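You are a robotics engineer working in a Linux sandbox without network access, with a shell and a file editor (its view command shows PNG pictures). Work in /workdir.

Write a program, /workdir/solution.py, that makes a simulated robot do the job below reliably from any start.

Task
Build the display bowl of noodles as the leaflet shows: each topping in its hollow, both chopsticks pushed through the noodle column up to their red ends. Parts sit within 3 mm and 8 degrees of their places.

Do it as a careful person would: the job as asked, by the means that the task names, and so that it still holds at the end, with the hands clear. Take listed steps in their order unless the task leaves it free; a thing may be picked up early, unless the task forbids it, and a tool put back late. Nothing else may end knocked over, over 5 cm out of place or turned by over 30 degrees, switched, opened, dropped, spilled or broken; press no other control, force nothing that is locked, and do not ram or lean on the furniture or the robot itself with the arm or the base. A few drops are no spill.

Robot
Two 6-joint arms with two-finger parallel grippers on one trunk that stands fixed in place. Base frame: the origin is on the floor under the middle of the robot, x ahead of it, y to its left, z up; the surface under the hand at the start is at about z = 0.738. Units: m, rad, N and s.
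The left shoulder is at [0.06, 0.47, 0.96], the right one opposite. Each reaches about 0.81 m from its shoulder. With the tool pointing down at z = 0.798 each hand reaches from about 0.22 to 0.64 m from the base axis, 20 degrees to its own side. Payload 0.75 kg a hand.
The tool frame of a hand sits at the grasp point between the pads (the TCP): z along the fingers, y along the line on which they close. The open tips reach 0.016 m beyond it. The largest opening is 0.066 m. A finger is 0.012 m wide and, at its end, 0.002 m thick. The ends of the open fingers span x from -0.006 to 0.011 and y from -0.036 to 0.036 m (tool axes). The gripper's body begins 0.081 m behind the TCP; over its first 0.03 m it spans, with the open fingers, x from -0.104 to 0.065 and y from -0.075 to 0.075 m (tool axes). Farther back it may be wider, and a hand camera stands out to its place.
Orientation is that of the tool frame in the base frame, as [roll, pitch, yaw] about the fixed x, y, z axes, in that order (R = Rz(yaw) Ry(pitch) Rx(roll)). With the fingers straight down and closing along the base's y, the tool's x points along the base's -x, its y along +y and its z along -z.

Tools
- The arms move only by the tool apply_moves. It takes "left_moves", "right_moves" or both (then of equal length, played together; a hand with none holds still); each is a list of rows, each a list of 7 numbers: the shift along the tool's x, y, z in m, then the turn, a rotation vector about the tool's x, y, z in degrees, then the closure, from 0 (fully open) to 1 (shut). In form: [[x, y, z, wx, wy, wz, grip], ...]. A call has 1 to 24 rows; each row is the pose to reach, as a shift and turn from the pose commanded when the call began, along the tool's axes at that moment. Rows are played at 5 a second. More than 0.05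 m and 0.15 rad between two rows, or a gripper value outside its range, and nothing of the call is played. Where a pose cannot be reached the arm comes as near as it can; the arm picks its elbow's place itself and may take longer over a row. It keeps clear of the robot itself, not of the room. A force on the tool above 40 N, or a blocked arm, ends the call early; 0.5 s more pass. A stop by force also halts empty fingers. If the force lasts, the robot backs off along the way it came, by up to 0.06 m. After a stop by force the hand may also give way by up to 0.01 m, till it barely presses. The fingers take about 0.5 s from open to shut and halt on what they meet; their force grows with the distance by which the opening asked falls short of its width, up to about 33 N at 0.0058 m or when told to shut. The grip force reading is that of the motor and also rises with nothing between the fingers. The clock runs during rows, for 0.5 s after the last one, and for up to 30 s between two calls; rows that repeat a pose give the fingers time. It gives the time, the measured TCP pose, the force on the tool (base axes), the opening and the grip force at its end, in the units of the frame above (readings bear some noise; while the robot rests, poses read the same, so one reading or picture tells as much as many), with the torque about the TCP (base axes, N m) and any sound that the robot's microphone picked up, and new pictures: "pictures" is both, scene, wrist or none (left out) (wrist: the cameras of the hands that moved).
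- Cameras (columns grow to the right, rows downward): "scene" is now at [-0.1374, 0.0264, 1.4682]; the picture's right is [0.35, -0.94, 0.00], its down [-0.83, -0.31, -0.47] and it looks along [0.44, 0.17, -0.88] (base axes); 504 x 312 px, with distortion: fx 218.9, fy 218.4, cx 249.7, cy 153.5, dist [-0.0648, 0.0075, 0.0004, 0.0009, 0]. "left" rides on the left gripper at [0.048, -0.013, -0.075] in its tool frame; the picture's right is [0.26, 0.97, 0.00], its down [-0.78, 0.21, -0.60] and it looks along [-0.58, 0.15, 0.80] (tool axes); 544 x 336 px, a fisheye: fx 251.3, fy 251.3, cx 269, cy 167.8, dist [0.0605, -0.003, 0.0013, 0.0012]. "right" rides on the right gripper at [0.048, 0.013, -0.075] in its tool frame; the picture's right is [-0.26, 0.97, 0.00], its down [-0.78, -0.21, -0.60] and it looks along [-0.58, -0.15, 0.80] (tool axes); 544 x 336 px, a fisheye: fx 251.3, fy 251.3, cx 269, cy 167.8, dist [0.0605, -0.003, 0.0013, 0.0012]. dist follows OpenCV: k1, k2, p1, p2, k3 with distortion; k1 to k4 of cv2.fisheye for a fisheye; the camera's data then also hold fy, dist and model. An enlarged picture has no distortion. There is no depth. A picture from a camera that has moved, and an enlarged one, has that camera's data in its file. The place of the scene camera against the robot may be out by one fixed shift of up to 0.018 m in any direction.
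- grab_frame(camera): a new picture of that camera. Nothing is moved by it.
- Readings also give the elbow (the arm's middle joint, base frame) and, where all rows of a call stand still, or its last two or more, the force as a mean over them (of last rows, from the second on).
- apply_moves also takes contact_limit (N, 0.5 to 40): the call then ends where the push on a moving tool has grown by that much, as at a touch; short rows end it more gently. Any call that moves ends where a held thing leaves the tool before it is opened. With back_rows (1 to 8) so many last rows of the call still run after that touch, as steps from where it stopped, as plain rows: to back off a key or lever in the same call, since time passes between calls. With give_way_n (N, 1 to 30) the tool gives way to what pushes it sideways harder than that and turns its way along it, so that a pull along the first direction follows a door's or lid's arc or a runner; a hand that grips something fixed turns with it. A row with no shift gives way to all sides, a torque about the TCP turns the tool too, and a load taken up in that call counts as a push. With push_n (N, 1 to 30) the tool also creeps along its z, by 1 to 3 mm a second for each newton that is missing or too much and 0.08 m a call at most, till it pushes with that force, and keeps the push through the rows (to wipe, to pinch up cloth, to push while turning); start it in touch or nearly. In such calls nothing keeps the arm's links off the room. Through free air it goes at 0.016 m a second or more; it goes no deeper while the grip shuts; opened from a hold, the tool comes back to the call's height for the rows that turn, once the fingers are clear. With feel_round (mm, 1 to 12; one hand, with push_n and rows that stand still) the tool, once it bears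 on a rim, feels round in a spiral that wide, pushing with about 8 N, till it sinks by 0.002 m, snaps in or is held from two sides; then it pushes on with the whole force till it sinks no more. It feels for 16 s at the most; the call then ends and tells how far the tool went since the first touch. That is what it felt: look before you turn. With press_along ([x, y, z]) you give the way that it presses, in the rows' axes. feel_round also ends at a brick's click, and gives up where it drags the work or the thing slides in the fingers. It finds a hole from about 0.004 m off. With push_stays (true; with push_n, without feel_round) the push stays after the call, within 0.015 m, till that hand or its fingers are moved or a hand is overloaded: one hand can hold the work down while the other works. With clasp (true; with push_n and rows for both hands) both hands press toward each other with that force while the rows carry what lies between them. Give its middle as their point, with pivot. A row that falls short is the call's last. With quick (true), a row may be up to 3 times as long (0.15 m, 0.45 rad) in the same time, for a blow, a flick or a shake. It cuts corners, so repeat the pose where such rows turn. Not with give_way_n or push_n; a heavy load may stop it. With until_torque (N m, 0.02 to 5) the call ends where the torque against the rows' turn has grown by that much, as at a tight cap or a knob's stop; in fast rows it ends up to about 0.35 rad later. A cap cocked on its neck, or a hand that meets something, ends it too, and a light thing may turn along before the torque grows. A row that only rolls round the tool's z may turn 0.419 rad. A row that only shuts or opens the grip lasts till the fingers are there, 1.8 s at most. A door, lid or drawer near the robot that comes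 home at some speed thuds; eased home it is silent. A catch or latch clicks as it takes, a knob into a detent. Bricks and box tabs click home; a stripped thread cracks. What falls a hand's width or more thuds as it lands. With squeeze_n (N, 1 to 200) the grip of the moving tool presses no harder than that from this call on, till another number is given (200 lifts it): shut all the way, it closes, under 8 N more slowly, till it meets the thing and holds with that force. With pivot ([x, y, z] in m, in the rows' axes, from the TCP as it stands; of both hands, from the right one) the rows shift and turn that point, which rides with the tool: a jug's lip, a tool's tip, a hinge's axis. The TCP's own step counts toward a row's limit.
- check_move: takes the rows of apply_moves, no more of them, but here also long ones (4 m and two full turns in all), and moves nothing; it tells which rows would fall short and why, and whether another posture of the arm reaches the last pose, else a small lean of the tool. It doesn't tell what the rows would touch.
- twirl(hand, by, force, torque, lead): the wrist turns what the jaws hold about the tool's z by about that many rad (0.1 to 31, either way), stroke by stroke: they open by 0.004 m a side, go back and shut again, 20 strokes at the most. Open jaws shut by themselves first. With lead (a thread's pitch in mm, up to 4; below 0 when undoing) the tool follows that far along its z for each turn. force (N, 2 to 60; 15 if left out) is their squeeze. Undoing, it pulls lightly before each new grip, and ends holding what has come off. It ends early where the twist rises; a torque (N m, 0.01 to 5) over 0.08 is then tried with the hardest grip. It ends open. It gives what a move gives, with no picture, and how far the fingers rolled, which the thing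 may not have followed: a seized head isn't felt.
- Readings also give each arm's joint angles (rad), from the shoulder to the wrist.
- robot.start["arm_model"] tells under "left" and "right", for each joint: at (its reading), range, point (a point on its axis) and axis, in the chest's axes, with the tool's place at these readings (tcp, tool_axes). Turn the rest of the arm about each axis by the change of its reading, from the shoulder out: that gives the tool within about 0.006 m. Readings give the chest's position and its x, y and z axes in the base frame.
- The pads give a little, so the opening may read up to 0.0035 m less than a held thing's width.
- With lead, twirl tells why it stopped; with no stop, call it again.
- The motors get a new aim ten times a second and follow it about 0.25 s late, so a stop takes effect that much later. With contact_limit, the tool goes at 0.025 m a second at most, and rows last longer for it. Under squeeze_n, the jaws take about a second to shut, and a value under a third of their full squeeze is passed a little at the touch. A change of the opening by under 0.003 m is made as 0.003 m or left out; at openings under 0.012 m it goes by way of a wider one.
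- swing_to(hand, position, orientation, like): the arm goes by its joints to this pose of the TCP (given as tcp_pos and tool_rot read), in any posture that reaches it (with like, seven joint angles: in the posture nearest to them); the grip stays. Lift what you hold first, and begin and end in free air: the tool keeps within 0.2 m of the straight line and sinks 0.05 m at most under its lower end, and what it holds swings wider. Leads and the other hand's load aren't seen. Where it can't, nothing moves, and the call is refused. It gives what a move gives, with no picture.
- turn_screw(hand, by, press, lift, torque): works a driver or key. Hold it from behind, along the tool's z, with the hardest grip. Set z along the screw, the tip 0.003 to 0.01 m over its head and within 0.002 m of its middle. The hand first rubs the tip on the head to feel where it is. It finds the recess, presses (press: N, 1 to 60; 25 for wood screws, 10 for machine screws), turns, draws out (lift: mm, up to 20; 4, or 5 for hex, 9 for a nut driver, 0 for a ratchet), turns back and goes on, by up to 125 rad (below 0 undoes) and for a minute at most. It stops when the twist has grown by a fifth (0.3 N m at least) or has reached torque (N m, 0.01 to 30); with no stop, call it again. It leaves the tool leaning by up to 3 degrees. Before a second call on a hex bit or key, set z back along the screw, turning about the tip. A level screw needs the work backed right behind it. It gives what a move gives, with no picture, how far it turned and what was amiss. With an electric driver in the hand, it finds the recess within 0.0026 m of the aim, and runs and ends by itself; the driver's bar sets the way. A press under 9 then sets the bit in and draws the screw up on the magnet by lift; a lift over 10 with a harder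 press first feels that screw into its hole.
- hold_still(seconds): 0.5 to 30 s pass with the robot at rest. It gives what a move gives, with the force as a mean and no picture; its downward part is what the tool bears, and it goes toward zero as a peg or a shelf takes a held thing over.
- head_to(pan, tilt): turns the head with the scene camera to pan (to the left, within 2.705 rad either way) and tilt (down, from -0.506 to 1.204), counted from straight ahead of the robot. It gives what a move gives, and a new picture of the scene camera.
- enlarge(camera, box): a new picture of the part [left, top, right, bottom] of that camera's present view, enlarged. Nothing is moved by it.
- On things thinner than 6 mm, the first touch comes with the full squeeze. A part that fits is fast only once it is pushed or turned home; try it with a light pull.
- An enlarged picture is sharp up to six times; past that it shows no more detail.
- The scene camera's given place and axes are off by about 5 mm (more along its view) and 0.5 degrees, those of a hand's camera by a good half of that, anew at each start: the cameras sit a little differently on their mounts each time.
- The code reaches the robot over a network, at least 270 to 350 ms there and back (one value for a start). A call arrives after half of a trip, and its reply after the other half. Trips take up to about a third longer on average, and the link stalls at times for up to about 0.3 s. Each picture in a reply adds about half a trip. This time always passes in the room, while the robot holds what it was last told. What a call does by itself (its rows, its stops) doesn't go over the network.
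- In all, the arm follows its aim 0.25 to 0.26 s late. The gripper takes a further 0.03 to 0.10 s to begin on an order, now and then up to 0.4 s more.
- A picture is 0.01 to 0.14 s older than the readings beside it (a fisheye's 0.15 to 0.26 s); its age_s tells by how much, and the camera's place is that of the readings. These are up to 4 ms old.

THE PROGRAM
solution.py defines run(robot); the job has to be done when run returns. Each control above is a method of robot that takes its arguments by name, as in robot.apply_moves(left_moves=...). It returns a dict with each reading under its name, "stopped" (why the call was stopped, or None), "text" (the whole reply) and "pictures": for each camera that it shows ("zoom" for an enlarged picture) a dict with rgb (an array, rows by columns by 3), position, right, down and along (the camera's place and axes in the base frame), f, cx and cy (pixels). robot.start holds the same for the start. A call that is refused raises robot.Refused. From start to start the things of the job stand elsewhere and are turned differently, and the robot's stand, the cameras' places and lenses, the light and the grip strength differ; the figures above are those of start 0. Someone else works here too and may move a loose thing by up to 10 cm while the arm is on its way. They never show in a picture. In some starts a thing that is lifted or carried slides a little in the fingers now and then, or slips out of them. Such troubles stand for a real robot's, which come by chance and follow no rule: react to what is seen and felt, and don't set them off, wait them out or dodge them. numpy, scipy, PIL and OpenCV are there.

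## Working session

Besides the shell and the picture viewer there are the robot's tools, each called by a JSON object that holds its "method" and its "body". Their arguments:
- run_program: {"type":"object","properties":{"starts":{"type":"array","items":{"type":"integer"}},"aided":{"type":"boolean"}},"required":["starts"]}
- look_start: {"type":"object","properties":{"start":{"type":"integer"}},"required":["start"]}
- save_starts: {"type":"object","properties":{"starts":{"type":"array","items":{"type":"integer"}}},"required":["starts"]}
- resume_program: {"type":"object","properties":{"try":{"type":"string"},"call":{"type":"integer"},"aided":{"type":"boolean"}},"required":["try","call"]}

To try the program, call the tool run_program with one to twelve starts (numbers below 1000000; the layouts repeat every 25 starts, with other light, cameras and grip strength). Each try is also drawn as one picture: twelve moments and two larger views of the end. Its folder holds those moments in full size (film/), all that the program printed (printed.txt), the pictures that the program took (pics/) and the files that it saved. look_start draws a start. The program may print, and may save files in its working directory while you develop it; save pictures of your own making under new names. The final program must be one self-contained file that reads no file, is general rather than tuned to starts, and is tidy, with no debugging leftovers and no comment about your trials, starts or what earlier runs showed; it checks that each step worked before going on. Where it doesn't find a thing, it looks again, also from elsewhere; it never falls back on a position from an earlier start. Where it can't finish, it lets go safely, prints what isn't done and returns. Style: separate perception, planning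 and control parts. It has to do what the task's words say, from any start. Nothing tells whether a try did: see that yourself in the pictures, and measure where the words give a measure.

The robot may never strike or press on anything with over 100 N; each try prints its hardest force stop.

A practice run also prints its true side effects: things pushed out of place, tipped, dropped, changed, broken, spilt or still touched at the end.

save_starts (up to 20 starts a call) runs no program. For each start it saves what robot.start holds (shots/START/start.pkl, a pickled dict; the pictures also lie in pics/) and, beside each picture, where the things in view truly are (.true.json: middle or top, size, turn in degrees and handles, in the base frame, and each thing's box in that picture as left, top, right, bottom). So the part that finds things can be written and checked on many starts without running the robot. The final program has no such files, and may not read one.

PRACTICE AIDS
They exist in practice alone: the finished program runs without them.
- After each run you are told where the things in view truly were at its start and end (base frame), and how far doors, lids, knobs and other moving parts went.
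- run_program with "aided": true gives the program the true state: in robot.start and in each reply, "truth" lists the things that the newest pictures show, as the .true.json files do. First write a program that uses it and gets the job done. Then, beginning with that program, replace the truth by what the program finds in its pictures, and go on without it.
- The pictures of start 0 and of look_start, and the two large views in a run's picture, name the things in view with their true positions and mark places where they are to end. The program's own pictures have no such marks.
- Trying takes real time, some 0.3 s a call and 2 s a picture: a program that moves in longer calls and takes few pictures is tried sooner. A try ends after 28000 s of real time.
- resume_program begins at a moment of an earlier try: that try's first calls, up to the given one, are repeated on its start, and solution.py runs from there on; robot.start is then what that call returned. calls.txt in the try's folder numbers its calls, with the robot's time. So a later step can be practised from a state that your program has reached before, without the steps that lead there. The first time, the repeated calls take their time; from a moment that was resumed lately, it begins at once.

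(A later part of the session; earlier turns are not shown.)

View /workdir/pics/m_scene.png

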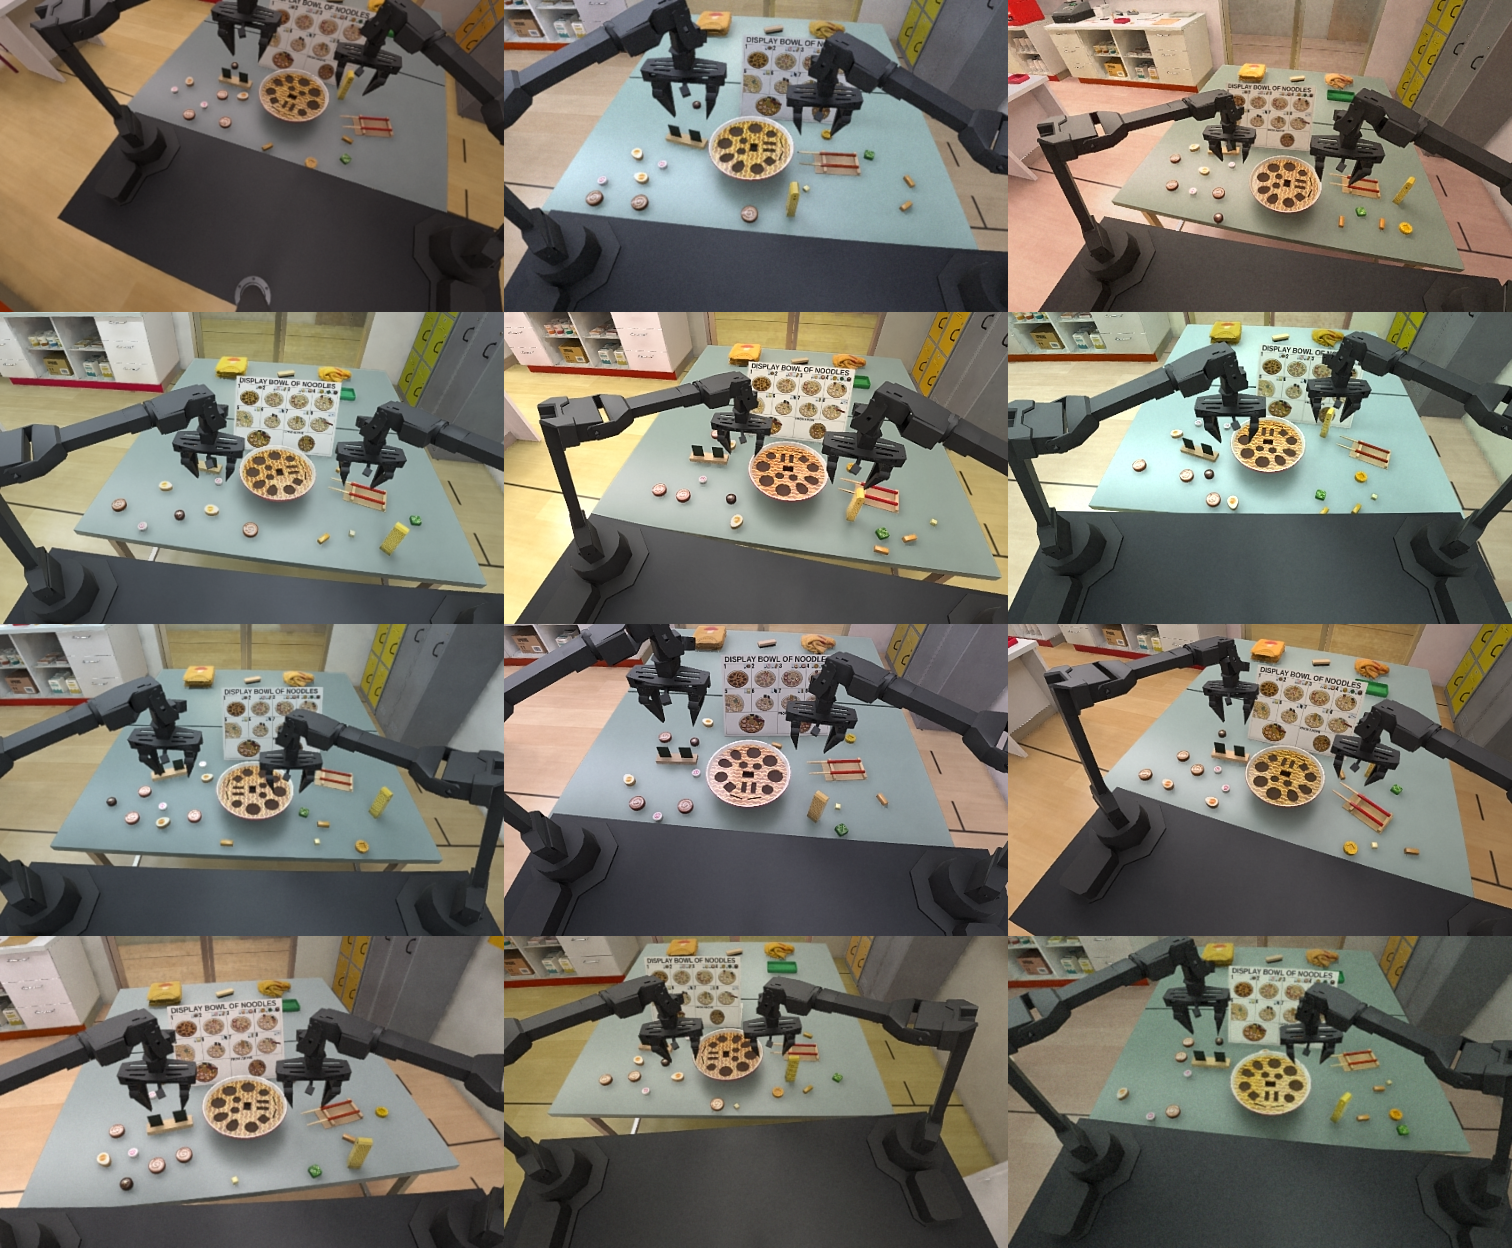

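```bash
cd /workdir; cat shots/19/pics/000_right.true.json | python3 -c "
import json,sys
for t in json.load(sys.stdin)['things'][-3:]: print(t)"
cat > solution.py <<'E'
import numpy as np, cv2, pickle, time
from scipy.spatial.transform import Rotation as Rot
def run(robot):
    s=robot.start
    print([m for m in dir(robot) if not m.startswith('_')])
    print(s.keys())
    r=robot.swing_to(hand='left',position=[0.25,0.55,1.05],orientation=[np.pi,0,np.pi]); print(r['text'])
    r=robot.swing_to(hand='right',position=[0.25,-0.55,1.05],orientation=[np.pi,0,np.pi]); print(r['text'])
    r=robot.head_to(pan=0,tilt=0.8); print(r['text'])
    p=r['pictures']['scene']
    def proj(P):
        d=np.array(P)-p['position']
        return p['cx']+p['f']*d@p['right']/(d@p['along']), p['cy']+p['f']*d@p['down']/(d@p['along'])
    def z(P,w,h):
        u,v=proj(P)
        r=robot.enlarge(camera='scene',box=[int(u-w),int(v-h),int(u+w),int(v+h)])
        q=r['pictures']['zoom']
        print(r['text'],{k:(v.shape if k=='rgb' else v) for k,v in q.items()}, r.keys())
        if 'truth' in r:
            for t in r['truth']: print(t)
    z([0.85,0.0,0.85],60,50)
    z([0.85,0.08,0.92],30,25)
    z([0.85,-0.08,0.92],30,25)
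    z([0.85,0.08,0.82],30,25)
    z([0.85,-0.08,0.82],30,25)
    z([0.47,0.09,0.82],45,40)
    z([0.47,-0.15,0.76],45,40)
    z([0.47,0.35,0.76],45,40)
E
```

```text
{'name': 'plastic seaweed sheet', 'centre': [0.486, 0.483, 0.775], 'size': [0.042, 0.004, 0.068], 'yaw': -97.0, 'tilt': 0, 'foot_top_z': [0.741, 0.809], 'box': [540, 90, 573, 112]}
{'name': 'plastic noodle column', 'centre': [0.43, -0.319, 0.803], 'size': [0.036, 0.024, 0.131], 'yaw': -149.0, 'tilt': 0, 'foot_top_z': [0.737, 0.868], 'box': [48, 144, 114, 221]}
{'name': 'red chopstick', 'centre': [0.452, -0.104, 0.759], 'size': [0.2, 0.008, 0.008], 'yaw': -79.0, 'tilt': 0, 'foot_top_z': [0.755, 0.763], 'box': [185, 111, 284, 158]}
```

{"method": "run_program", "body": {"starts": [1], "aided": true}}

```text
start 1: the program ran to its end; ended at 10 s after 11 calls; force stops 0; side effects: none; picture: runs/003_start1/film.png
truly, at the start (base frame, m): red display bowl middle [0.474, 0.094, 0.782], turned -179.0 degrees; plastic pork slice middle [0.268, 0.077, 0.748], turned 160.0 degrees; plastic pork slice middle [0.27, 0.56, 0.748], turned 20.0 degrees; plastic pork slice middle [0.271, 0.412, 0.748], turned -145.0 degrees; plastic egg half middle [0.36, 0.441, 0.749], turned 75.0 degrees; plastic egg half middle [0.455, 0.489, 0.749], turned -137.0 degrees; plastic fish cake middle [0.335, 0.564, 0.748], turned 8.0 degrees; plastic fish cake middle [0.42, 0.387, 0.748], turned 103.0 degrees; plastic mushroom middle [0.736, 0.345, 0.75], turned -138.0 degrees; plastic sweetcorn heap middle [0.619, -0.171, 0.748], turned 50.0 degrees; plastic butter cube middle [0.374, -0.089, 0.748], turned 133.0 degrees; plastic spring onion heap middle [0.535, -0.311, 0.748], turned 73.0 degrees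; plastic bamboo shoot middle [0.434, -0.424, 0.748], turned -158.0 degrees; plastic bamboo shoot middle [0.34, -0.391, 0.748], turned -53.0 degrees; plastic seaweed sheet middle [0.531, 0.296, 0.778], turned -101.0 degrees; plastic seaweed sheet middle [0.547, 0.375, 0.778], turned -101.0 degrees
truly, at the end (base frame, m): red display bowl middle [0.474, 0.094, 0.782], turned -179.0 degrees; plastic pork slice middle [0.268, 0.077, 0.748], turned 160.0 degrees; plastic pork slice middle [0.27, 0.56, 0.748], turned 20.0 degrees; plastic pork slice middle [0.271, 0.412, 0.748], turned -145.0 degrees; plastic egg half middle [0.36, 0.441, 0.749], turned 75.0 degrees; plastic egg half middle [0.455, 0.489, 0.749], turned -137.0 degrees; plastic fish cake middle [0.335, 0.564, 0.748], turned 8.0 degrees; plastic fish cake middle [0.42, 0.387, 0.748], turned 103.0 degrees; plastic mushroom middle [0.736, 0.345, 0.75], turned -138.0 degrees; plastic sweetcorn heap middle [0.619, -0.171, 0.748], turned 50.0 degrees; plastic butter cube middle [0.374, -0.089, 0.748], turned 133.0 degrees; plastic spring onion heap middle [0.535, -0.311, 0.748], turned 73.0 degrees; plastic bamboo shoot middle [0.434, -0.424, 0.748], turned -158.0 degrees; plastic bamboo shoot middle [0.34, -0.391, 0.748], turned -53.0 degrees; plastic seaweed sheet middle [0.531, 0.296, 0.778], turned -101.0 degrees; plastic seaweed sheet middle [0.547, 0.375, 0.778], turned -101.0 degrees
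4, 3)} dict_keys(['stopped', 'text', '3.81 times; it has an f, cx and cy of its own', 'truth', 'pictures'])
{'name': 'red display bowl', 'centre': [0.474, 0.094, 0.782], 'size': [0.27, 0.27, 0.085], 'yaw': -179.0, 'tilt': 0, 'foot_top_z': [0.74, 0.825]}
{'name': 'plastic pork slice', 'centre': [0.268, 0.077, 0.748], 'size': [0.049, 0.049, 0.016], 'yaw': 160.0, 'tilt': 0, 'foot_top_z': [0.74, 0.756]}
{'name': 'plastic pork slice', 'centre': [0.27, 0.56, 0.748], 'size': [0.049, 0.049, 0.016], 'yaw': 20.0, 'tilt': 0, 'foot_top_z': [0.74, 0.756]}
{'name': 'plastic pork slice', 'centre': [0.271, 0.412, 0.748], 'size': [0.049, 0.049, 0.016], 'yaw': -145.0, 'tilt': 0, 'foot_top_z': [0.74, 0.756]}
{'name': 'plastic egg half', 'centre': [0.36, 0.441, 0.749], 'size': [0.05, 0.036, 0.018], 'yaw': 75.0, 'tilt': 0, 'foot_top_z': [0.74, 0.758]}
{'name': 'plastic egg half', 'centre': [0.455, 0.489, 0.749], 'size': [0.05, 0.036, 0.018], 'yaw': -137.0, 'tilt': 0, 'foot_top_z': [0.74, 0.758]}
{'name': 'plastic fish cake', 'centre': [0.335, 0.564, 0.748], 'size': [0.029, 0.029, 0.016], 'yaw': 8.0, 'tilt': 0, 'foot_top_z': [0.74, 0.756]}
{'name': 'plastic fish cake', 'centre': [0.42, 0.387, 0.748], 'size': [0.029, 0.029, 0.016], 'yaw': 103.0, 'tilt': 0, 'foot_top_z': [0.74, 0.756]}
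{'name': 'plastic mushroom', 'centre': [0.736, 0.345, 0.75], 'size': [0.035, 0.035, 0.021], 'yaw': -138.0, 'tilt': 0, 'foot_top_z': [0.74, 0.761]}
{'name': 'plastic sweetcorn heap', 'centre': [0.619, -0.171, 0.748], 'size': [0.041, 0.041, 0.016], 'yaw': 50.0, 'tilt': 0, 'foot_top_z': [0.74, 0.756]}
{'name': 'plastic butter cube', 'centre': [0.374, -0.089, 0.748], 'size': [0.016, 0.016, 0.016], 'yaw': 133.0, 'tilt': 0, 'foot_top_z': [0.74, 0.756]}
{'name': 'plastic spring onion heap', 'centre': [0.535, -0.311, 0.748], 'size': [0.032, 0.032, 0.016], 'yaw': 73.0, 'tilt': 0, 'foot_top_z': [0.74, 0.756]}
{'name': 'plastic bamboo shoot', 'centre': [0.434, -0.424, 0.748], 'size': [0.04, 0.015, 0.017], 'yaw': -158.0, 'tilt': 0, 'foot_top_z': [0.74, 0.757]}
{'name': 'plastic bamboo shoot', 'centre': [0.34, -0.391, 0.748], 'size': [0.04, 0.015, 0.017], 'yaw': -53.0, 'tilt': 0, 'foot_top_z': [0.74, 0.757]}
{'name': 'plastic seaweed sheet', 'centre': [0.531, 0.296, 0.778], 'size': [0.042, 0.004, 0.068], 'yaw': -101.0, 'tilt': 0, 'foot_top_z': [0.744, 0.812]}
{'name': 'plastic seaweed sheet', 'centre': [0.547, 0.375, 0.778], 'size': [0.042, 0.004, 0.068], 'yaw': -101.0, 'tilt': 0, 'foot_top_z': [0.744, 0.812]}
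```

```bash
cd /workdir; ls -R runs/003_start1; cat runs/003_start1/calls.txt; grep -v "^{'name" runs/003_start1/printed.txt | cut -c1-900
```

```text
runs/003_start1:
calls.txt
film
film.png
pics
printed.txt
solution.py

runs/003_start1/film:
00_0s.png
01_0s.png
02_0s.png
03_6s.png
04_6s.png
05_6s.png
06_6s.png
07_6s.png
08_6s.png
09_10s.png
10_10s.png
11_10s.png

runs/003_start1/pics:
000_left.json
000_left.png
000_right.json
000_right.png
000_scene.json
000_scene.png
003_scene.json
003_scene.png
004_zoom.json
004_zoom.png
005_zoom.json
005_zoom.png
006_zoom.json
006_zoom.png
007_zoom.json
007_zoom.png
008_zoom.json
008_zoom.png
009_zoom.json
009_zoom.png
010_zoom.json
010_zoom.png
011_zoom.json
011_zoom.png
1 2.3 s swing_to
2 4.9 s swing_to
3 6.3 s head_to
4 6.7 s enlarge
5 7.2 s enlarge
6 7.7 s enlarge
7 8.1 s enlarge
8 8.6 s enlarge
9 9.1 s enlarge
10 9.6 s enlarge
11 10.0 s enlarge
['Refused', 'start']
dict_keys(['stopped', 'text', 'time', 'left_tcp_pos', 'left_tool_rot', 'left_force', 'left_moment', 'left_gripper_width', 'left_grasp_force', 'left_joint angles', 'left_elbow', 'right_tcp_pos', 'right_tool_rot', 'right_force', 'right_moment', 'right_gripper_width', 'right_grasp_force', 'right_joint angles', 'right_elbow', 'chest position', 'chest axes', 'head pan, tilt', 'truth', 'pictures', 'arm_model'])
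time: 2.3
left_tcp_pos: [0.2506, 0.5491, 1.0472]
left_tool_rot: [-3.134, -0.014, -3.141]
left_force: [6.4, 1.7, 4.2]
left_moment: [-0.17, 0.18, 0.02]
left_gripper_width: 0.0659
left_grasp_force: 0.1
left_joint angles: [-0.394, -0.496, 0.0, 2.084, 0.0, 1.569, -0.396]
left_elbow: [-0.0229, 0.435, 1.252]
right_tcp_pos: [0.3446, -0.0726, 1.0382]
right_tool_rot: [-3.128, -0.009, -3.136]
right_force: [2.1, 4.5, 1.7]
right_moment: [-0.12, 0.22, 0.01]
right_gripper_width: 0.0659
right_grasp_force: 0.0
right_joint angles: [0.949, 0.497, 0.0, 0.932, 0.0, 1.73, 0.944]
right_elbow: [0.1739, -0.3109, 1.1949]
chest position: [0.0, -0.0, 0.9601]
chest axes: [[1.0, 0.0, 0.0], [0.0, 1.0, 0.0], [0.0, 0.0, 1.0]]
head pan, tilt: [0.098, 0.859]
time: 4.9
left_tcp_pos: [0.2506, 0.5491, 1.0472]
left_tool_rot: [-3.134, -0.014, -3.141]
left_force: [6.4, 3.1, 3.6]
left_moment: [-0.18, 0.2, 0.03]
left_gripper_width: 0.0659
left_grasp_force: 0.0
left_joint angles: [-0.394, -0.496, 0.0, 2.086, 0.0, 1.569, -0.396]
left_elbow: [-0.0242, 0.4349, 1.2519]
right_tcp_pos: [0.2507, -0.5496, 1.0476]
right_tool_rot: [3.134, -0.012, -3.14]
right_force: [5.6, -2.4, 5.5]
right_moment: [0.09, 0.24, -0.03]
right_gripper_width: 0.0659
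right_grasp_force: 0.0
right_joint angles: [-0.396, -0.496, 0.0, 2.084, 0.0, 1.569, -0.398]
right_elbow: [-0.023, -0.4351, 1.2519]
chest position: [0.0, -0.0, 0.9601]
chest axes: [[1.0, 0.0, 0.0], [0.0, 1.0, 0.0], [0.0, 0.0, 1.0]]
head pan, tilt: [0.098, 0.859]
time: 6.3
left_tcp_pos: [0.2506, 0.5491, 1.0472]
left_tool_rot: [-3.134, -0.014, -3.141]
left_force: [6.8, 2.2, 3.2]
left_moment: [-0.16, 0.18, -0.01]
left_gripper_width: 0.0659
left_grasp_force: 0.1
left_joint angles: [-0.394, -0.496, 0.0, 2.086, 0.0, 1.569, -0.396]
left_elbow: [-0.0242, 0.4349, 1.2519]
right_tcp_pos: [0.2504, -0.5496, 1.0471]
right_tool_rot: [3.135, -0.014, -3.14]
right_force: [6.6, -2.0, 3.0]
right_moment: [0.12, 0.25, -0.03]
right_gripper_width: 0.0659
right_grasp_force: 0.0
right_joint angles: [-0.396, -0.496, 0.0, 2.086, 0.0, 1.569, -0.398]
right_elbow: [-0.023, -0.4351, 1.2519]
chest position: [0.0, -0.0, 0.9601]
chest axes: [[1.0, 0.0, 0.0], [0.0, 1.0, 0.0], [0.0, 0.0, 1.0]]
head pan, tilt: [0.0, 0.798]
3.07 times; it has an f, cx and cy of its own {'position': array([-1.1120e-01,  1.0000e-04,  1.4926e+00]), 'right': array([ 5.e-04, -1.e+00,  0.e+00]), 'down': array([-7.157e-01, -3.000e-04, -6.984e-01]), 'along': array([ 6.984e-01,  3.000e-04, -7.157e-01]), 'f': 853.5, 'cx': 254.4, 'cy': 341.8, 'age_s': 0.024, 'rgb': (313, 504, 3)} dict_keys(['stopped', 'text', '3.07 times; it has an f, cx and cy of its own', 'truth', 'pictures'])
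6.11 times; it has an f, cx and cy of its own {'position': array([-1.1120e-01,  1.0000e-04,  1.4926e+00]), 'right': array([ 5.e-04, -1.e+00,  0.e+00]), 'down': array([-7.157e-01, -3.000e-04, -6.984e-01]), 'along': array([ 6.984e-01,  3.000e-04, -7.157e-01]), 'f': 1696.6, 'cx': 380.2, 'cy': 615.9, 'age_s': 0.029, 'rgb': (313, 504, 3)} dict_keys(['stopped', 'text', '6.11 times; it has an f, cx and cy of its own', 'truth', 'pictures'])
6.13 times; it has an f, cx and cy of its own {'position': array([-1.1120e-01,  1.0000e-04,  1.4926e+00]), 'right': array([ 5.e-04, -1.e+00,  0.e+00]), 'down': array([-7.157e-01, -3.000e-04, -6.984e-01]), 'along': array([ 6.984e-01,  3.000e-04, -7.157e-01]), 'f': 1702.4, 'cx': 126.1, 'cy': 617.5, 'age_s': 0.044, 'rgb': (313, 504, 3)} dict_keys(['stopped', 'text', '6.13 times; it has an f, cx and cy of its own', 'truth', 'pictures'])
6.16 times; it has an f, cx and cy of its own {'position': array([-1.1120e-01,  1.0000e-04,  1.4926e+00]), 'right': array([ 5.e-04, -1.e+00,  0.e+00]), 'down': array([-7.157e-01, -3.000e-04, -6.984e-01]), 'along': array([ 6.984e-01,  3.000e-04, -7.157e-01]), 'f': 1711.4, 'cx': 374.5, 'cy': 488.7, 'age_s': 0.03, 'rgb': (313, 504, 3)} dict_keys(['stopped', 'text', '6.16 times; it has an f, cx and cy of its own', 'truth', 'pictures'])
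6.17 times; it has an f, cx and cy of its own {'position': array([-1.1120e-01,  1.0000e-04,  1.4926e+00]), 'right': array([ 5.e-04, -1.e+00,  0.e+00]), 'down': array([-7.157e-01, -3.000e-04, -6.984e-01]), 'along': array([ 6.984e-01,  3.000e-04, -7.157e-01]), 'f': 1714.3, 'cx': 131.8, 'cy': 489.0, 'age_s': 0.025, 'rgb': (313, 504, 3)} dict_keys(['stopped', 'text', '6.17 times; it has an f, cx and cy of its own', 'truth', 'pictures'])
3.88 times; it has an f, cx and cy of its own {'position': array([-1.1120e-01,  1.0000e-04,  1.4926e+00]), 'right': array([ 5.e-04, -1.e+00,  0.e+00]), 'down': array([-7.157e-01, -3.000e-04, -6.984e-01]), 'along': array([ 6.984e-01,  3.000e-04, -7.157e-01]), 'f': 1076.6, 'cx': 364.3, 'cy': 91.5, 'age_s': 0.03, 'rgb': (313, 504, 3)} dict_keys(['stopped', 'text', '3.88 times; it has an f, cx and cy of its own', 'truth', 'pictures'])
3.86 times; it has an f, cx and cy of its own {'position': array([-1.1120e-01,  1.0000e-04,  1.4926e+00]), 'right': array([ 5.e-04, -1.e+00,  0.e+00]), 'down': array([-7.157e-01, -3.000e-04, -6.984e-01]), 'along': array([ 6.984e-01,  3.000e-04, -7.157e-01]), 'f': 1073.1, 'cx': 79.1, 'cy': 44.9, 'age_s': 0.046, 'rgb': (313, 504, 3)} dict_keys(['stopped', 'text', '3.86 times; it has an f, cx and cy of its own', 'truth', 'pictures'])
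3.81 times; it has an f, cx and cy of its own {'position': array([-1.1120e-01,  1.0000e-04,  1.4926e+00]), 'right': array([ 5.e-04, -1.e+00,  0.e+00]), 'down': array([-7.157e-01, -3.000e-04, -6.984e-01]), 'along': array([ 6.984e-01,  3.000e-04, -7.157e-01]), 'f': 1058.1, 'cx': 658.3, 'cy': 48.6, 'age_s': 0.031, 'rgb': (313, 504, 3)} dict_keys(['stopped', 'text', '3.81 times; it has an f, cx and cy of its own', 'truth', 'pictures'])
```

View /workdir/runs/003_start1/film.png

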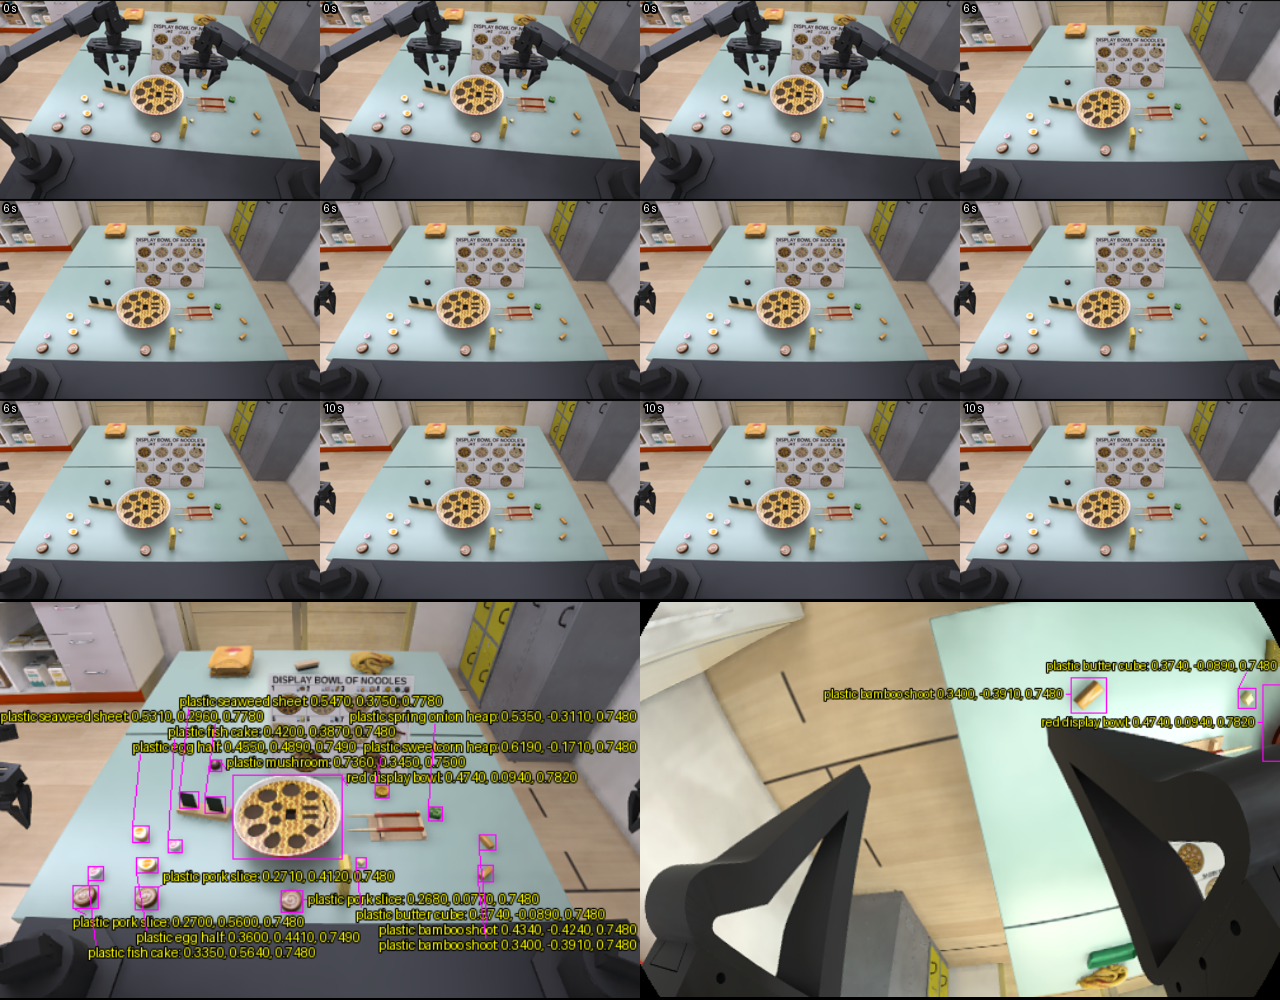

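```bash
cd /workdir; cat > mont.py <<'E'
import sys,cv2,numpy as np
def mont(files,out,cols=2,scale=1.0):
    ims=[cv2.imread(f) if isinstance(f,str) else f for f in files]
    if scale!=1: ims=[cv2.resize(i,None,fx=scale,fy=scale,interpolation=cv2.INTER_CUBIC if scale>1 else cv2.INTER_AREA) for i in ims]
    h=max(i.shape[0] for i in ims);w=max(i.shape[1] for i in ims)
    rows=-(-len(ims)//cols)
    M=np.zeros((rows*h,cols*w,3),np.uint8)
    for k,i in enumerate(ims):
        M[k//cols*h:k//cols*h+i.shape[0],k%cols*w:k%cols*w+i.shape[1]]=i
        if isinstance(files[k],str): cv2.putText(M,files[k].split('/')[-1][:-4],(k%cols*w+3,k//cols*h+12),0,0.4,(255,0,255),1)
    cv2.imwrite(out,M)
if __name__=='__main__':
    mont(sys.argv[4:],sys.argv[1],int(sys.argv[2]),float(sys.argv[3]))
E
python3 mont.py pics/a.png 2 1.5 runs/003_start1/pics/00[4-9]_zoom.png runs/003_start1/pics/01*_zoom.png
```

```text
(no output)
```

View /workdir/pics/a.png

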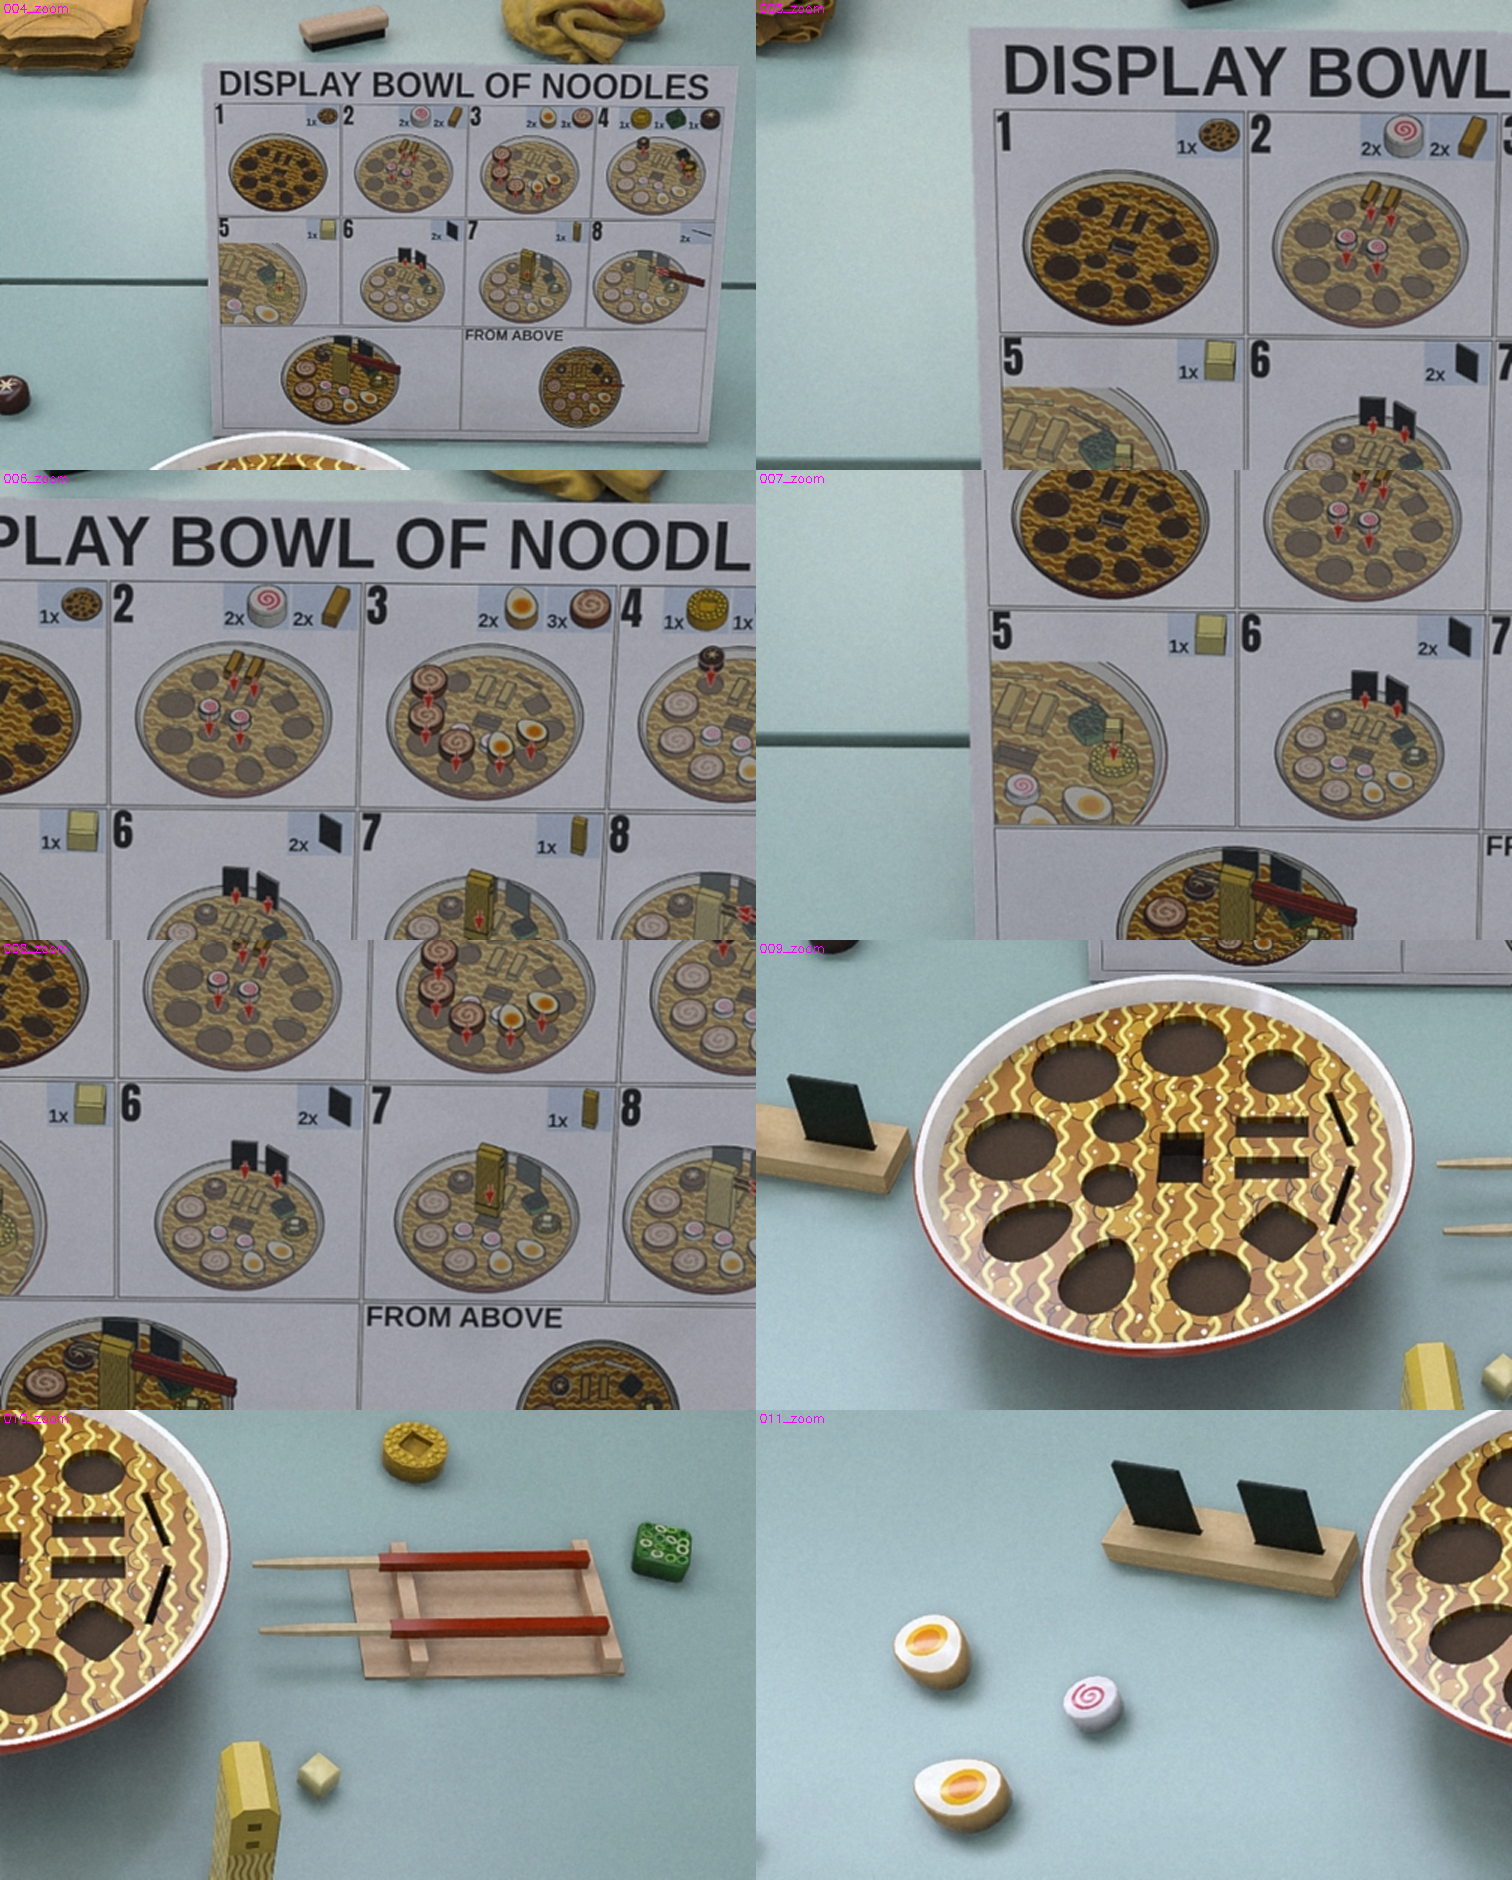

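```bash
cd /workdir; cat > solution.py <<'E'
import numpy as np, cv2, pickle, time
from scipy.spatial.transform import Rotation as Rot
def run(robot):
    s=robot.start
    r=robot.swing_to(hand='left',position=[0.25,0.55,1.05],orientation=[np.pi,0,np.pi])
    r=robot.swing_to(hand='right',position=[0.25,-0.55,1.05],orientation=[np.pi,0,np.pi])
    r=robot.head_to(pan=0,tilt=0.8)
    p=r['pictures']['scene']
    def proj(P,p):
        d=np.array(P)-p['position']
        x,y,zz=d@p['right'],d@p['down'],d@p['along']
        if p.get('model')=='fisheye':
            rr=np.hypot(x,y); th=np.arctan2(rr,zz); k=p['dist']; td=th*(1+k[0]*th**2+k[1]*th**4)
            return p['cx']+p['f']*td*x/rr,p['cy']+p['f']*td*y/rr
        return p['cx']+p['f']*x/zz, p['cy']+p['f']*y/zz
    def z(P,w,h,cam='scene',p=p):
        u,v=proj(P,p)
        r=robot.enlarge(camera=cam,box=[int(u-w),int(v-h),int(u+w),int(v+h)])
        q=r['pictures']['zoom']
        print(r['text'],{k:(v.shape if k=='rgb' else v) for k,v in q.items()})
        print([t for t in r['truth'] if 'col' in t['name'] or 'chop' in t['name']])
    z([0.3,-0.03,0.8],30,25)
    r=robot.swing_to(hand='right',position=[0.62,-0.05,0.98],orientation=[np.pi,0.7,np.pi]);print(r['text'])
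    r=robot.grab_frame(camera='right'); p=r['pictures']['right']
    for u in (120,270,420):
      for v in (60,160,260):
        try:
            r=robot.enlarge(camera='right',box=[u-80,v-50,u+80,v+50])
            q=r['pictures']['zoom']
            print(r['text'],{k:(v.shape if k=='rgb' else v) for k,v in q.items()})
        except robot.Refused as e: print(e)
E
```

```text
(no output)
```

{"method": "run_program", "body": {"starts": [1], "aided": true}}

```text
start 1: the program crashed; ended at 7 s after 5 calls; force stops 0; side effects: none; picture: runs/004_start1/film.png
truly, at the start (base frame, m): red display bowl middle [0.474, 0.094, 0.782], turned -179.0 degrees; plastic pork slice middle [0.268, 0.077, 0.748], turned 160.0 degrees; plastic pork slice middle [0.27, 0.56, 0.748], turned 20.0 degrees; plastic pork slice middle [0.271, 0.412, 0.748], turned -145.0 degrees; plastic egg half middle [0.36, 0.441, 0.749], turned 75.0 degrees; plastic egg half middle [0.455, 0.489, 0.749], turned -137.0 degrees; plastic fish cake middle [0.335, 0.564, 0.748], turned 8.0 degrees; plastic fish cake middle [0.42, 0.387, 0.748], turned 103.0 degrees; plastic mushroom middle [0.736, 0.345, 0.75], turned -138.0 degrees; plastic sweetcorn heap middle [0.619, -0.171, 0.748], turned 50.0 degrees; plastic butter cube middle [0.374, -0.089, 0.748], turned 133.0 degrees; plastic spring onion heap middle [0.535, -0.311, 0.748], turned 73.0 degrees; plastic bamboo shoot middle [0.434, -0.424, 0.748], turned -158.0 degrees; plastic bamboo shoot middle [0.34, -0.391, 0.748], turned -53.0 degrees; plastic seaweed sheet middle [0.531, 0.296, 0.778], turned -101.0 degrees; plastic seaweed sheet middle [0.547, 0.375, 0.778], turned -101.0 degrees
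truly, at the end (base frame, m): red display bowl middle [0.474, 0.094, 0.782], turned -179.0 degrees; plastic pork slice middle [0.268, 0.077, 0.748], turned 160.0 degrees; plastic pork slice middle [0.27, 0.56, 0.748], turned 20.0 degrees; plastic pork slice middle [0.271, 0.412, 0.748], turned -145.0 degrees; plastic egg half middle [0.36, 0.441, 0.749], turned 75.0 degrees; plastic egg half middle [0.455, 0.489, 0.749], turned -137.0 degrees; plastic fish cake middle [0.335, 0.564, 0.748], turned 8.0 degrees; plastic fish cake middle [0.42, 0.387, 0.748], turned 103.0 degrees; plastic mushroom middle [0.736, 0.345, 0.75], turned -138.0 degrees; plastic sweetcorn heap middle [0.619, -0.171, 0.748], turned 50.0 degrees; plastic butter cube middle [0.374, -0.089, 0.748], turned 133.0 degrees; plastic spring onion heap middle [0.535, -0.311, 0.748], turned 73.0 degrees; plastic bamboo shoot middle [0.434, -0.424, 0.748], turned -158.0 degrees; plastic bamboo shoot middle [0.34, -0.391, 0.748], turned -53.0 degrees; plastic seaweed sheet middle [0.531, 0.296, 0.778], turned -101.0 degrees; plastic seaweed sheet middle [0.547, 0.375, 0.778], turned -101.0 degrees
6.16 times; it has an f, cx and cy of its own {'position': array([-1.1120e-01,  2.0000e-04,  1.4926e+00]), 'right': array([ 0.0015, -1.    ,  0.    ]), 'down': array([-0.7157, -0.0011, -0.6984]), 'along': array([ 0.6984,  0.0011, -0.7157]), 'f': 1711.4, 'cx': 188.0, 'cy': -256.7, 'age_s': 0.047, 'rgb': (313, 504, 3)}
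[]
Traceback (most recent call last):
  File "solution.py", line 23, in run
    r=robot.swing_to(hand='right',position=[0.62,-0.05,0.98],orientation=[np.pi,0.7,np.pi]);print(r['text'])
Refused: it found no way there; nothing moved
```

```bash
mkdir -p /workdir/src /workdir/exp; cd /workdir
cat > exp/kin0.py <<'E'
import numpy as np, cv2, pickle, time
from scipy.spatial.transform import Rotation as Rot
SH={'left':np.array([0.06,0.47,0.96]),'right':np.array([0.06,-0.47,0.96])}
SG={'left':-1.0,'right':1.0}
UA=np.hypot(0.3,0.05955); UB=np.arctan2(0.05955,0.3); FA=0.3; HL=0.1997
LO=np.array([-3.054,-1.815,0.035,-3.054,-1.8326,-3.054]); HI=np.array([3.054,1.2217,3.1067,3.054,2.199,3.054])
def Rz(a): c,s=np.cos(a),np.sin(a); return np.array([[c,-s,0],[s,c,0],[0,0,1.]])
def Ry(a): c,s=np.cos(a),np.sin(a); return np.array([[c,0,s],[0,1,0],[-s,0,c]])
def Rx(a): c,s=np.cos(a),np.sin(a); return np.array([[1,0,0],[0,c,-s],[0,s,c]])
def fk(h,q):
    s=SG[h]; R=Rz(s*q[0]); R2=R@Ry(q[1]); e=SH[h]+R2@[0.05955,0,0.3]; R3=R2@Ry(q[2]); w=e+R3@[0,0,FA]
    R6=R3@Rz(s*q[3])@Ry(q[4])@Rz(s*q[5]); T=np.eye(4); T[:3,:3]=R6; T[:3,3]=w+HL*R6[:,2]; return T
def ik(h,T):
    s=SG[h]; w=T[:3,3]-HL*T[:3,2]-SH[h]; d=np.linalg.norm(w)
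    if d>UA+FA-0.002: return None
    az=np.arctan2(w[1],w[0]); ph=np.arctan2(np.hypot(w[0],w[1]),w[2])
    a=np.arccos((UA**2+d*d-FA**2)/(2*UA*d)); b=np.arccos((FA**2+d*d-UA**2)/(2*FA*d))
    q2=ph-a-UB; q3=a+b+UB
    M=(Rz(az)@Ry(q2+q3)).T@T[:3,:3]
    q=np.array([s*az,q2,q3,s*np.arctan2(M[1,2],M[0,2]),np.arccos(np.clip(M[2,2],-1,1)),s*np.arctan2(M[2,1],-M[2,0])])
    return q if np.all(q>LO) and np.all(q<HI) else None
def q6(r,h): return np.delete(np.array(r[h+'_joint angles']),2)
def q7(q): return list(map(float,np.insert(q,2,0)))
def pose(r,h):
    T=np.eye(4); T[:3,:3]=Rot.from_euler('xyz',r[h+'_tool_rot']).as_matrix(); T[:3,3]=r[h+'_tcp_pos']; return T
def tool(p,az,tilt,roll=0):
    T=np.eye(4); T[:3,:3]=Rz(az)@Ry(np.pi-tilt)@Rz(roll); T[:3,3]=p; return T
def swing(robot,h,T):
    q=ik(h,T)
    if q is None: return None
    return robot.swing_to(hand=h,position=list(map(float,T[:3,3])),orientation=list(map(float,Rot.from_matrix(T[:3,:3]).as_euler('xyz'))),like=q7(q))
def rows(A,B,g,step=0.03,ang=0.12,hold=0):
    D=np.linalg.inv(A)@B; v=Rot.from_matrix(D[:3,:3]).as_rotvec()
    n=max(1,int(np.ceil(max(np.linalg.norm(D[:3,3])/step,np.linalg.norm(v)/ang))))
    return [[*map(float,D[:3,3]*min(k,n)/n),*map(float,np.degrees(v)*min(k,n)/n),g] for k in range(1,n+1+hold)]
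E
python3 - <<'E'
import sys; sys.path.insert(0,'exp')
from kin0 import *
for s in range(6):
    d=pickle.load(open(f'shots/{s}/start.pkl','rb'))
    for h in SH:
        m=d['arm_model'][h]; q=np.delete(m['at'],2); T=fk(h,q); P=pose(d,h)
        print(h,np.round((T[:3,3]-[0,0,.96]-m['tcp'])*1000,2),np.round((T[:3,3]-P[:3,3])*1000,2),np.round(np.degrees(Rot.from_matrix(T[:3,:3].T@P[:3,:3]).as_rotvec()),2), np.round(ik(h,P)-q6(d,h),4))
        c=d['pictures'][h]; C=np.eye(4); C[:3,:3]=np.c_[c['right'],c['down'],c['along']]; C[:3,3]=c['position']
        if s<2: print(np.round(np.linalg.inv(P)@C,4))
E
```

```text
left [-0.05  0.    0.02] [-0.05  0.1   0.12] [-0.02 -0.02 -0.01] [ 0.0007  0.0005  0.0005  0.0006 -0.001  -0.0002]
[[ 0.2569 -0.7756 -0.5765  0.0486]
 [ 0.9665  0.2068  0.1524 -0.0125]
 [ 0.001  -0.5963  0.8027 -0.0755]
 [ 0.      0.      0.      1.    ]]
right [-0.14  0.01  0.13] [-0.14  0.11  0.03] [-0.   -0.04  0.06] [-0.001  -0.0008  0.0007 -0.0007 -0.0011  0.0013]
[[-0.2558 -0.7762 -0.5762  0.0471]
 [ 0.9667 -0.2046 -0.1536  0.011 ]
 [ 0.0014 -0.5964  0.8027 -0.0751]
 [ 0.      0.      0.      1.    ]]
left [-0.1  -0.03  0.04] [-0.1  -0.23  0.04] [ 0.03 -0.07 -0.03] [ 0.0003 -0.0005  0.0018  0.0004 -0.0011  0.0004]
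[[ 0.2576 -0.7761 -0.5757  0.0487]
 [ 0.9663  0.2061  0.1547 -0.0129]
 [-0.0015 -0.596   0.8029 -0.0754]
 [ 0.      0.      0.      1.    ]]
right [-0.02  0.04  0.07] [-0.12  0.04 -0.03] [-0.01 -0.03 -0.02] [ 0.0004 -0.0005  0.0002  0.0001 -0.0003 -0.0003]
[[-2.559e-01 -7.761e-01 -5.763e-01  4.720e-02]
 [ 9.667e-01 -2.060e-01 -1.519e-01  1.120e-02]
 [-9.000e-04 -5.960e-01  8.029e-01 -7.510e-02]
 [ 0.000e+00  0.000e+00  0.000e+00  1.000e+00]]
left [-0.11  0.    0.02] [-0.11  0.1   0.12] [ 0.05 -0.01 -0.04] [ 0.0005 -0.0002  0.0003  0.001  -0.0013  0.0004]
right [-0.02 -0.02  0.07] [-0.12 -0.02  0.07] [-0.02  0.   -0.03] [ 0.0001 -0.0009  0.0001  0.     -0.0007 -0.0006]
left [-0.11  0.02  0.06] [-0.11  0.22  0.06] [ 0.03 -0.13  0.03] [ 0.0014 -0.0012  0.0011 -0.001  -0.0025  0.0008]
right [-0.01 -0.01 -0.  ] [0.09 0.19 0.1 ] [ 0.01 -0.05  0.03] [-0.0008 -0.0014  0.0021 -0.0001 -0.0021  0.0006]
left [-0.08  0.05  0.01] [ 0.02 -0.35 -0.09] [-0.04 -0.05 -0.1 ] [-0.0003 -0.0013  0.0017 -0.0013 -0.0013  0.0009]
right [-0.09 -0.04  0.05] [-0.19 -0.04 -0.05] [-0.07 -0.09  0.02] [-0.0006 -0.0005  0.0017 -0.0017 -0.0011  0.0008]
left [-0.12 -0.05  0.08] [0.08 0.05 0.28] [-0.02 -0.07 -0.08] [ 0.0018  0.0004  0.0007 -0.0013 -0.0015  0.003 ]
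right [-0.13 -0.01  0.03] [-0.23 -0.01 -0.07] [ 0.04 -0.08  0.07] [-0.0005 -0.0003 -0.0009 -0.0015 -0.0008  0.0019]
```

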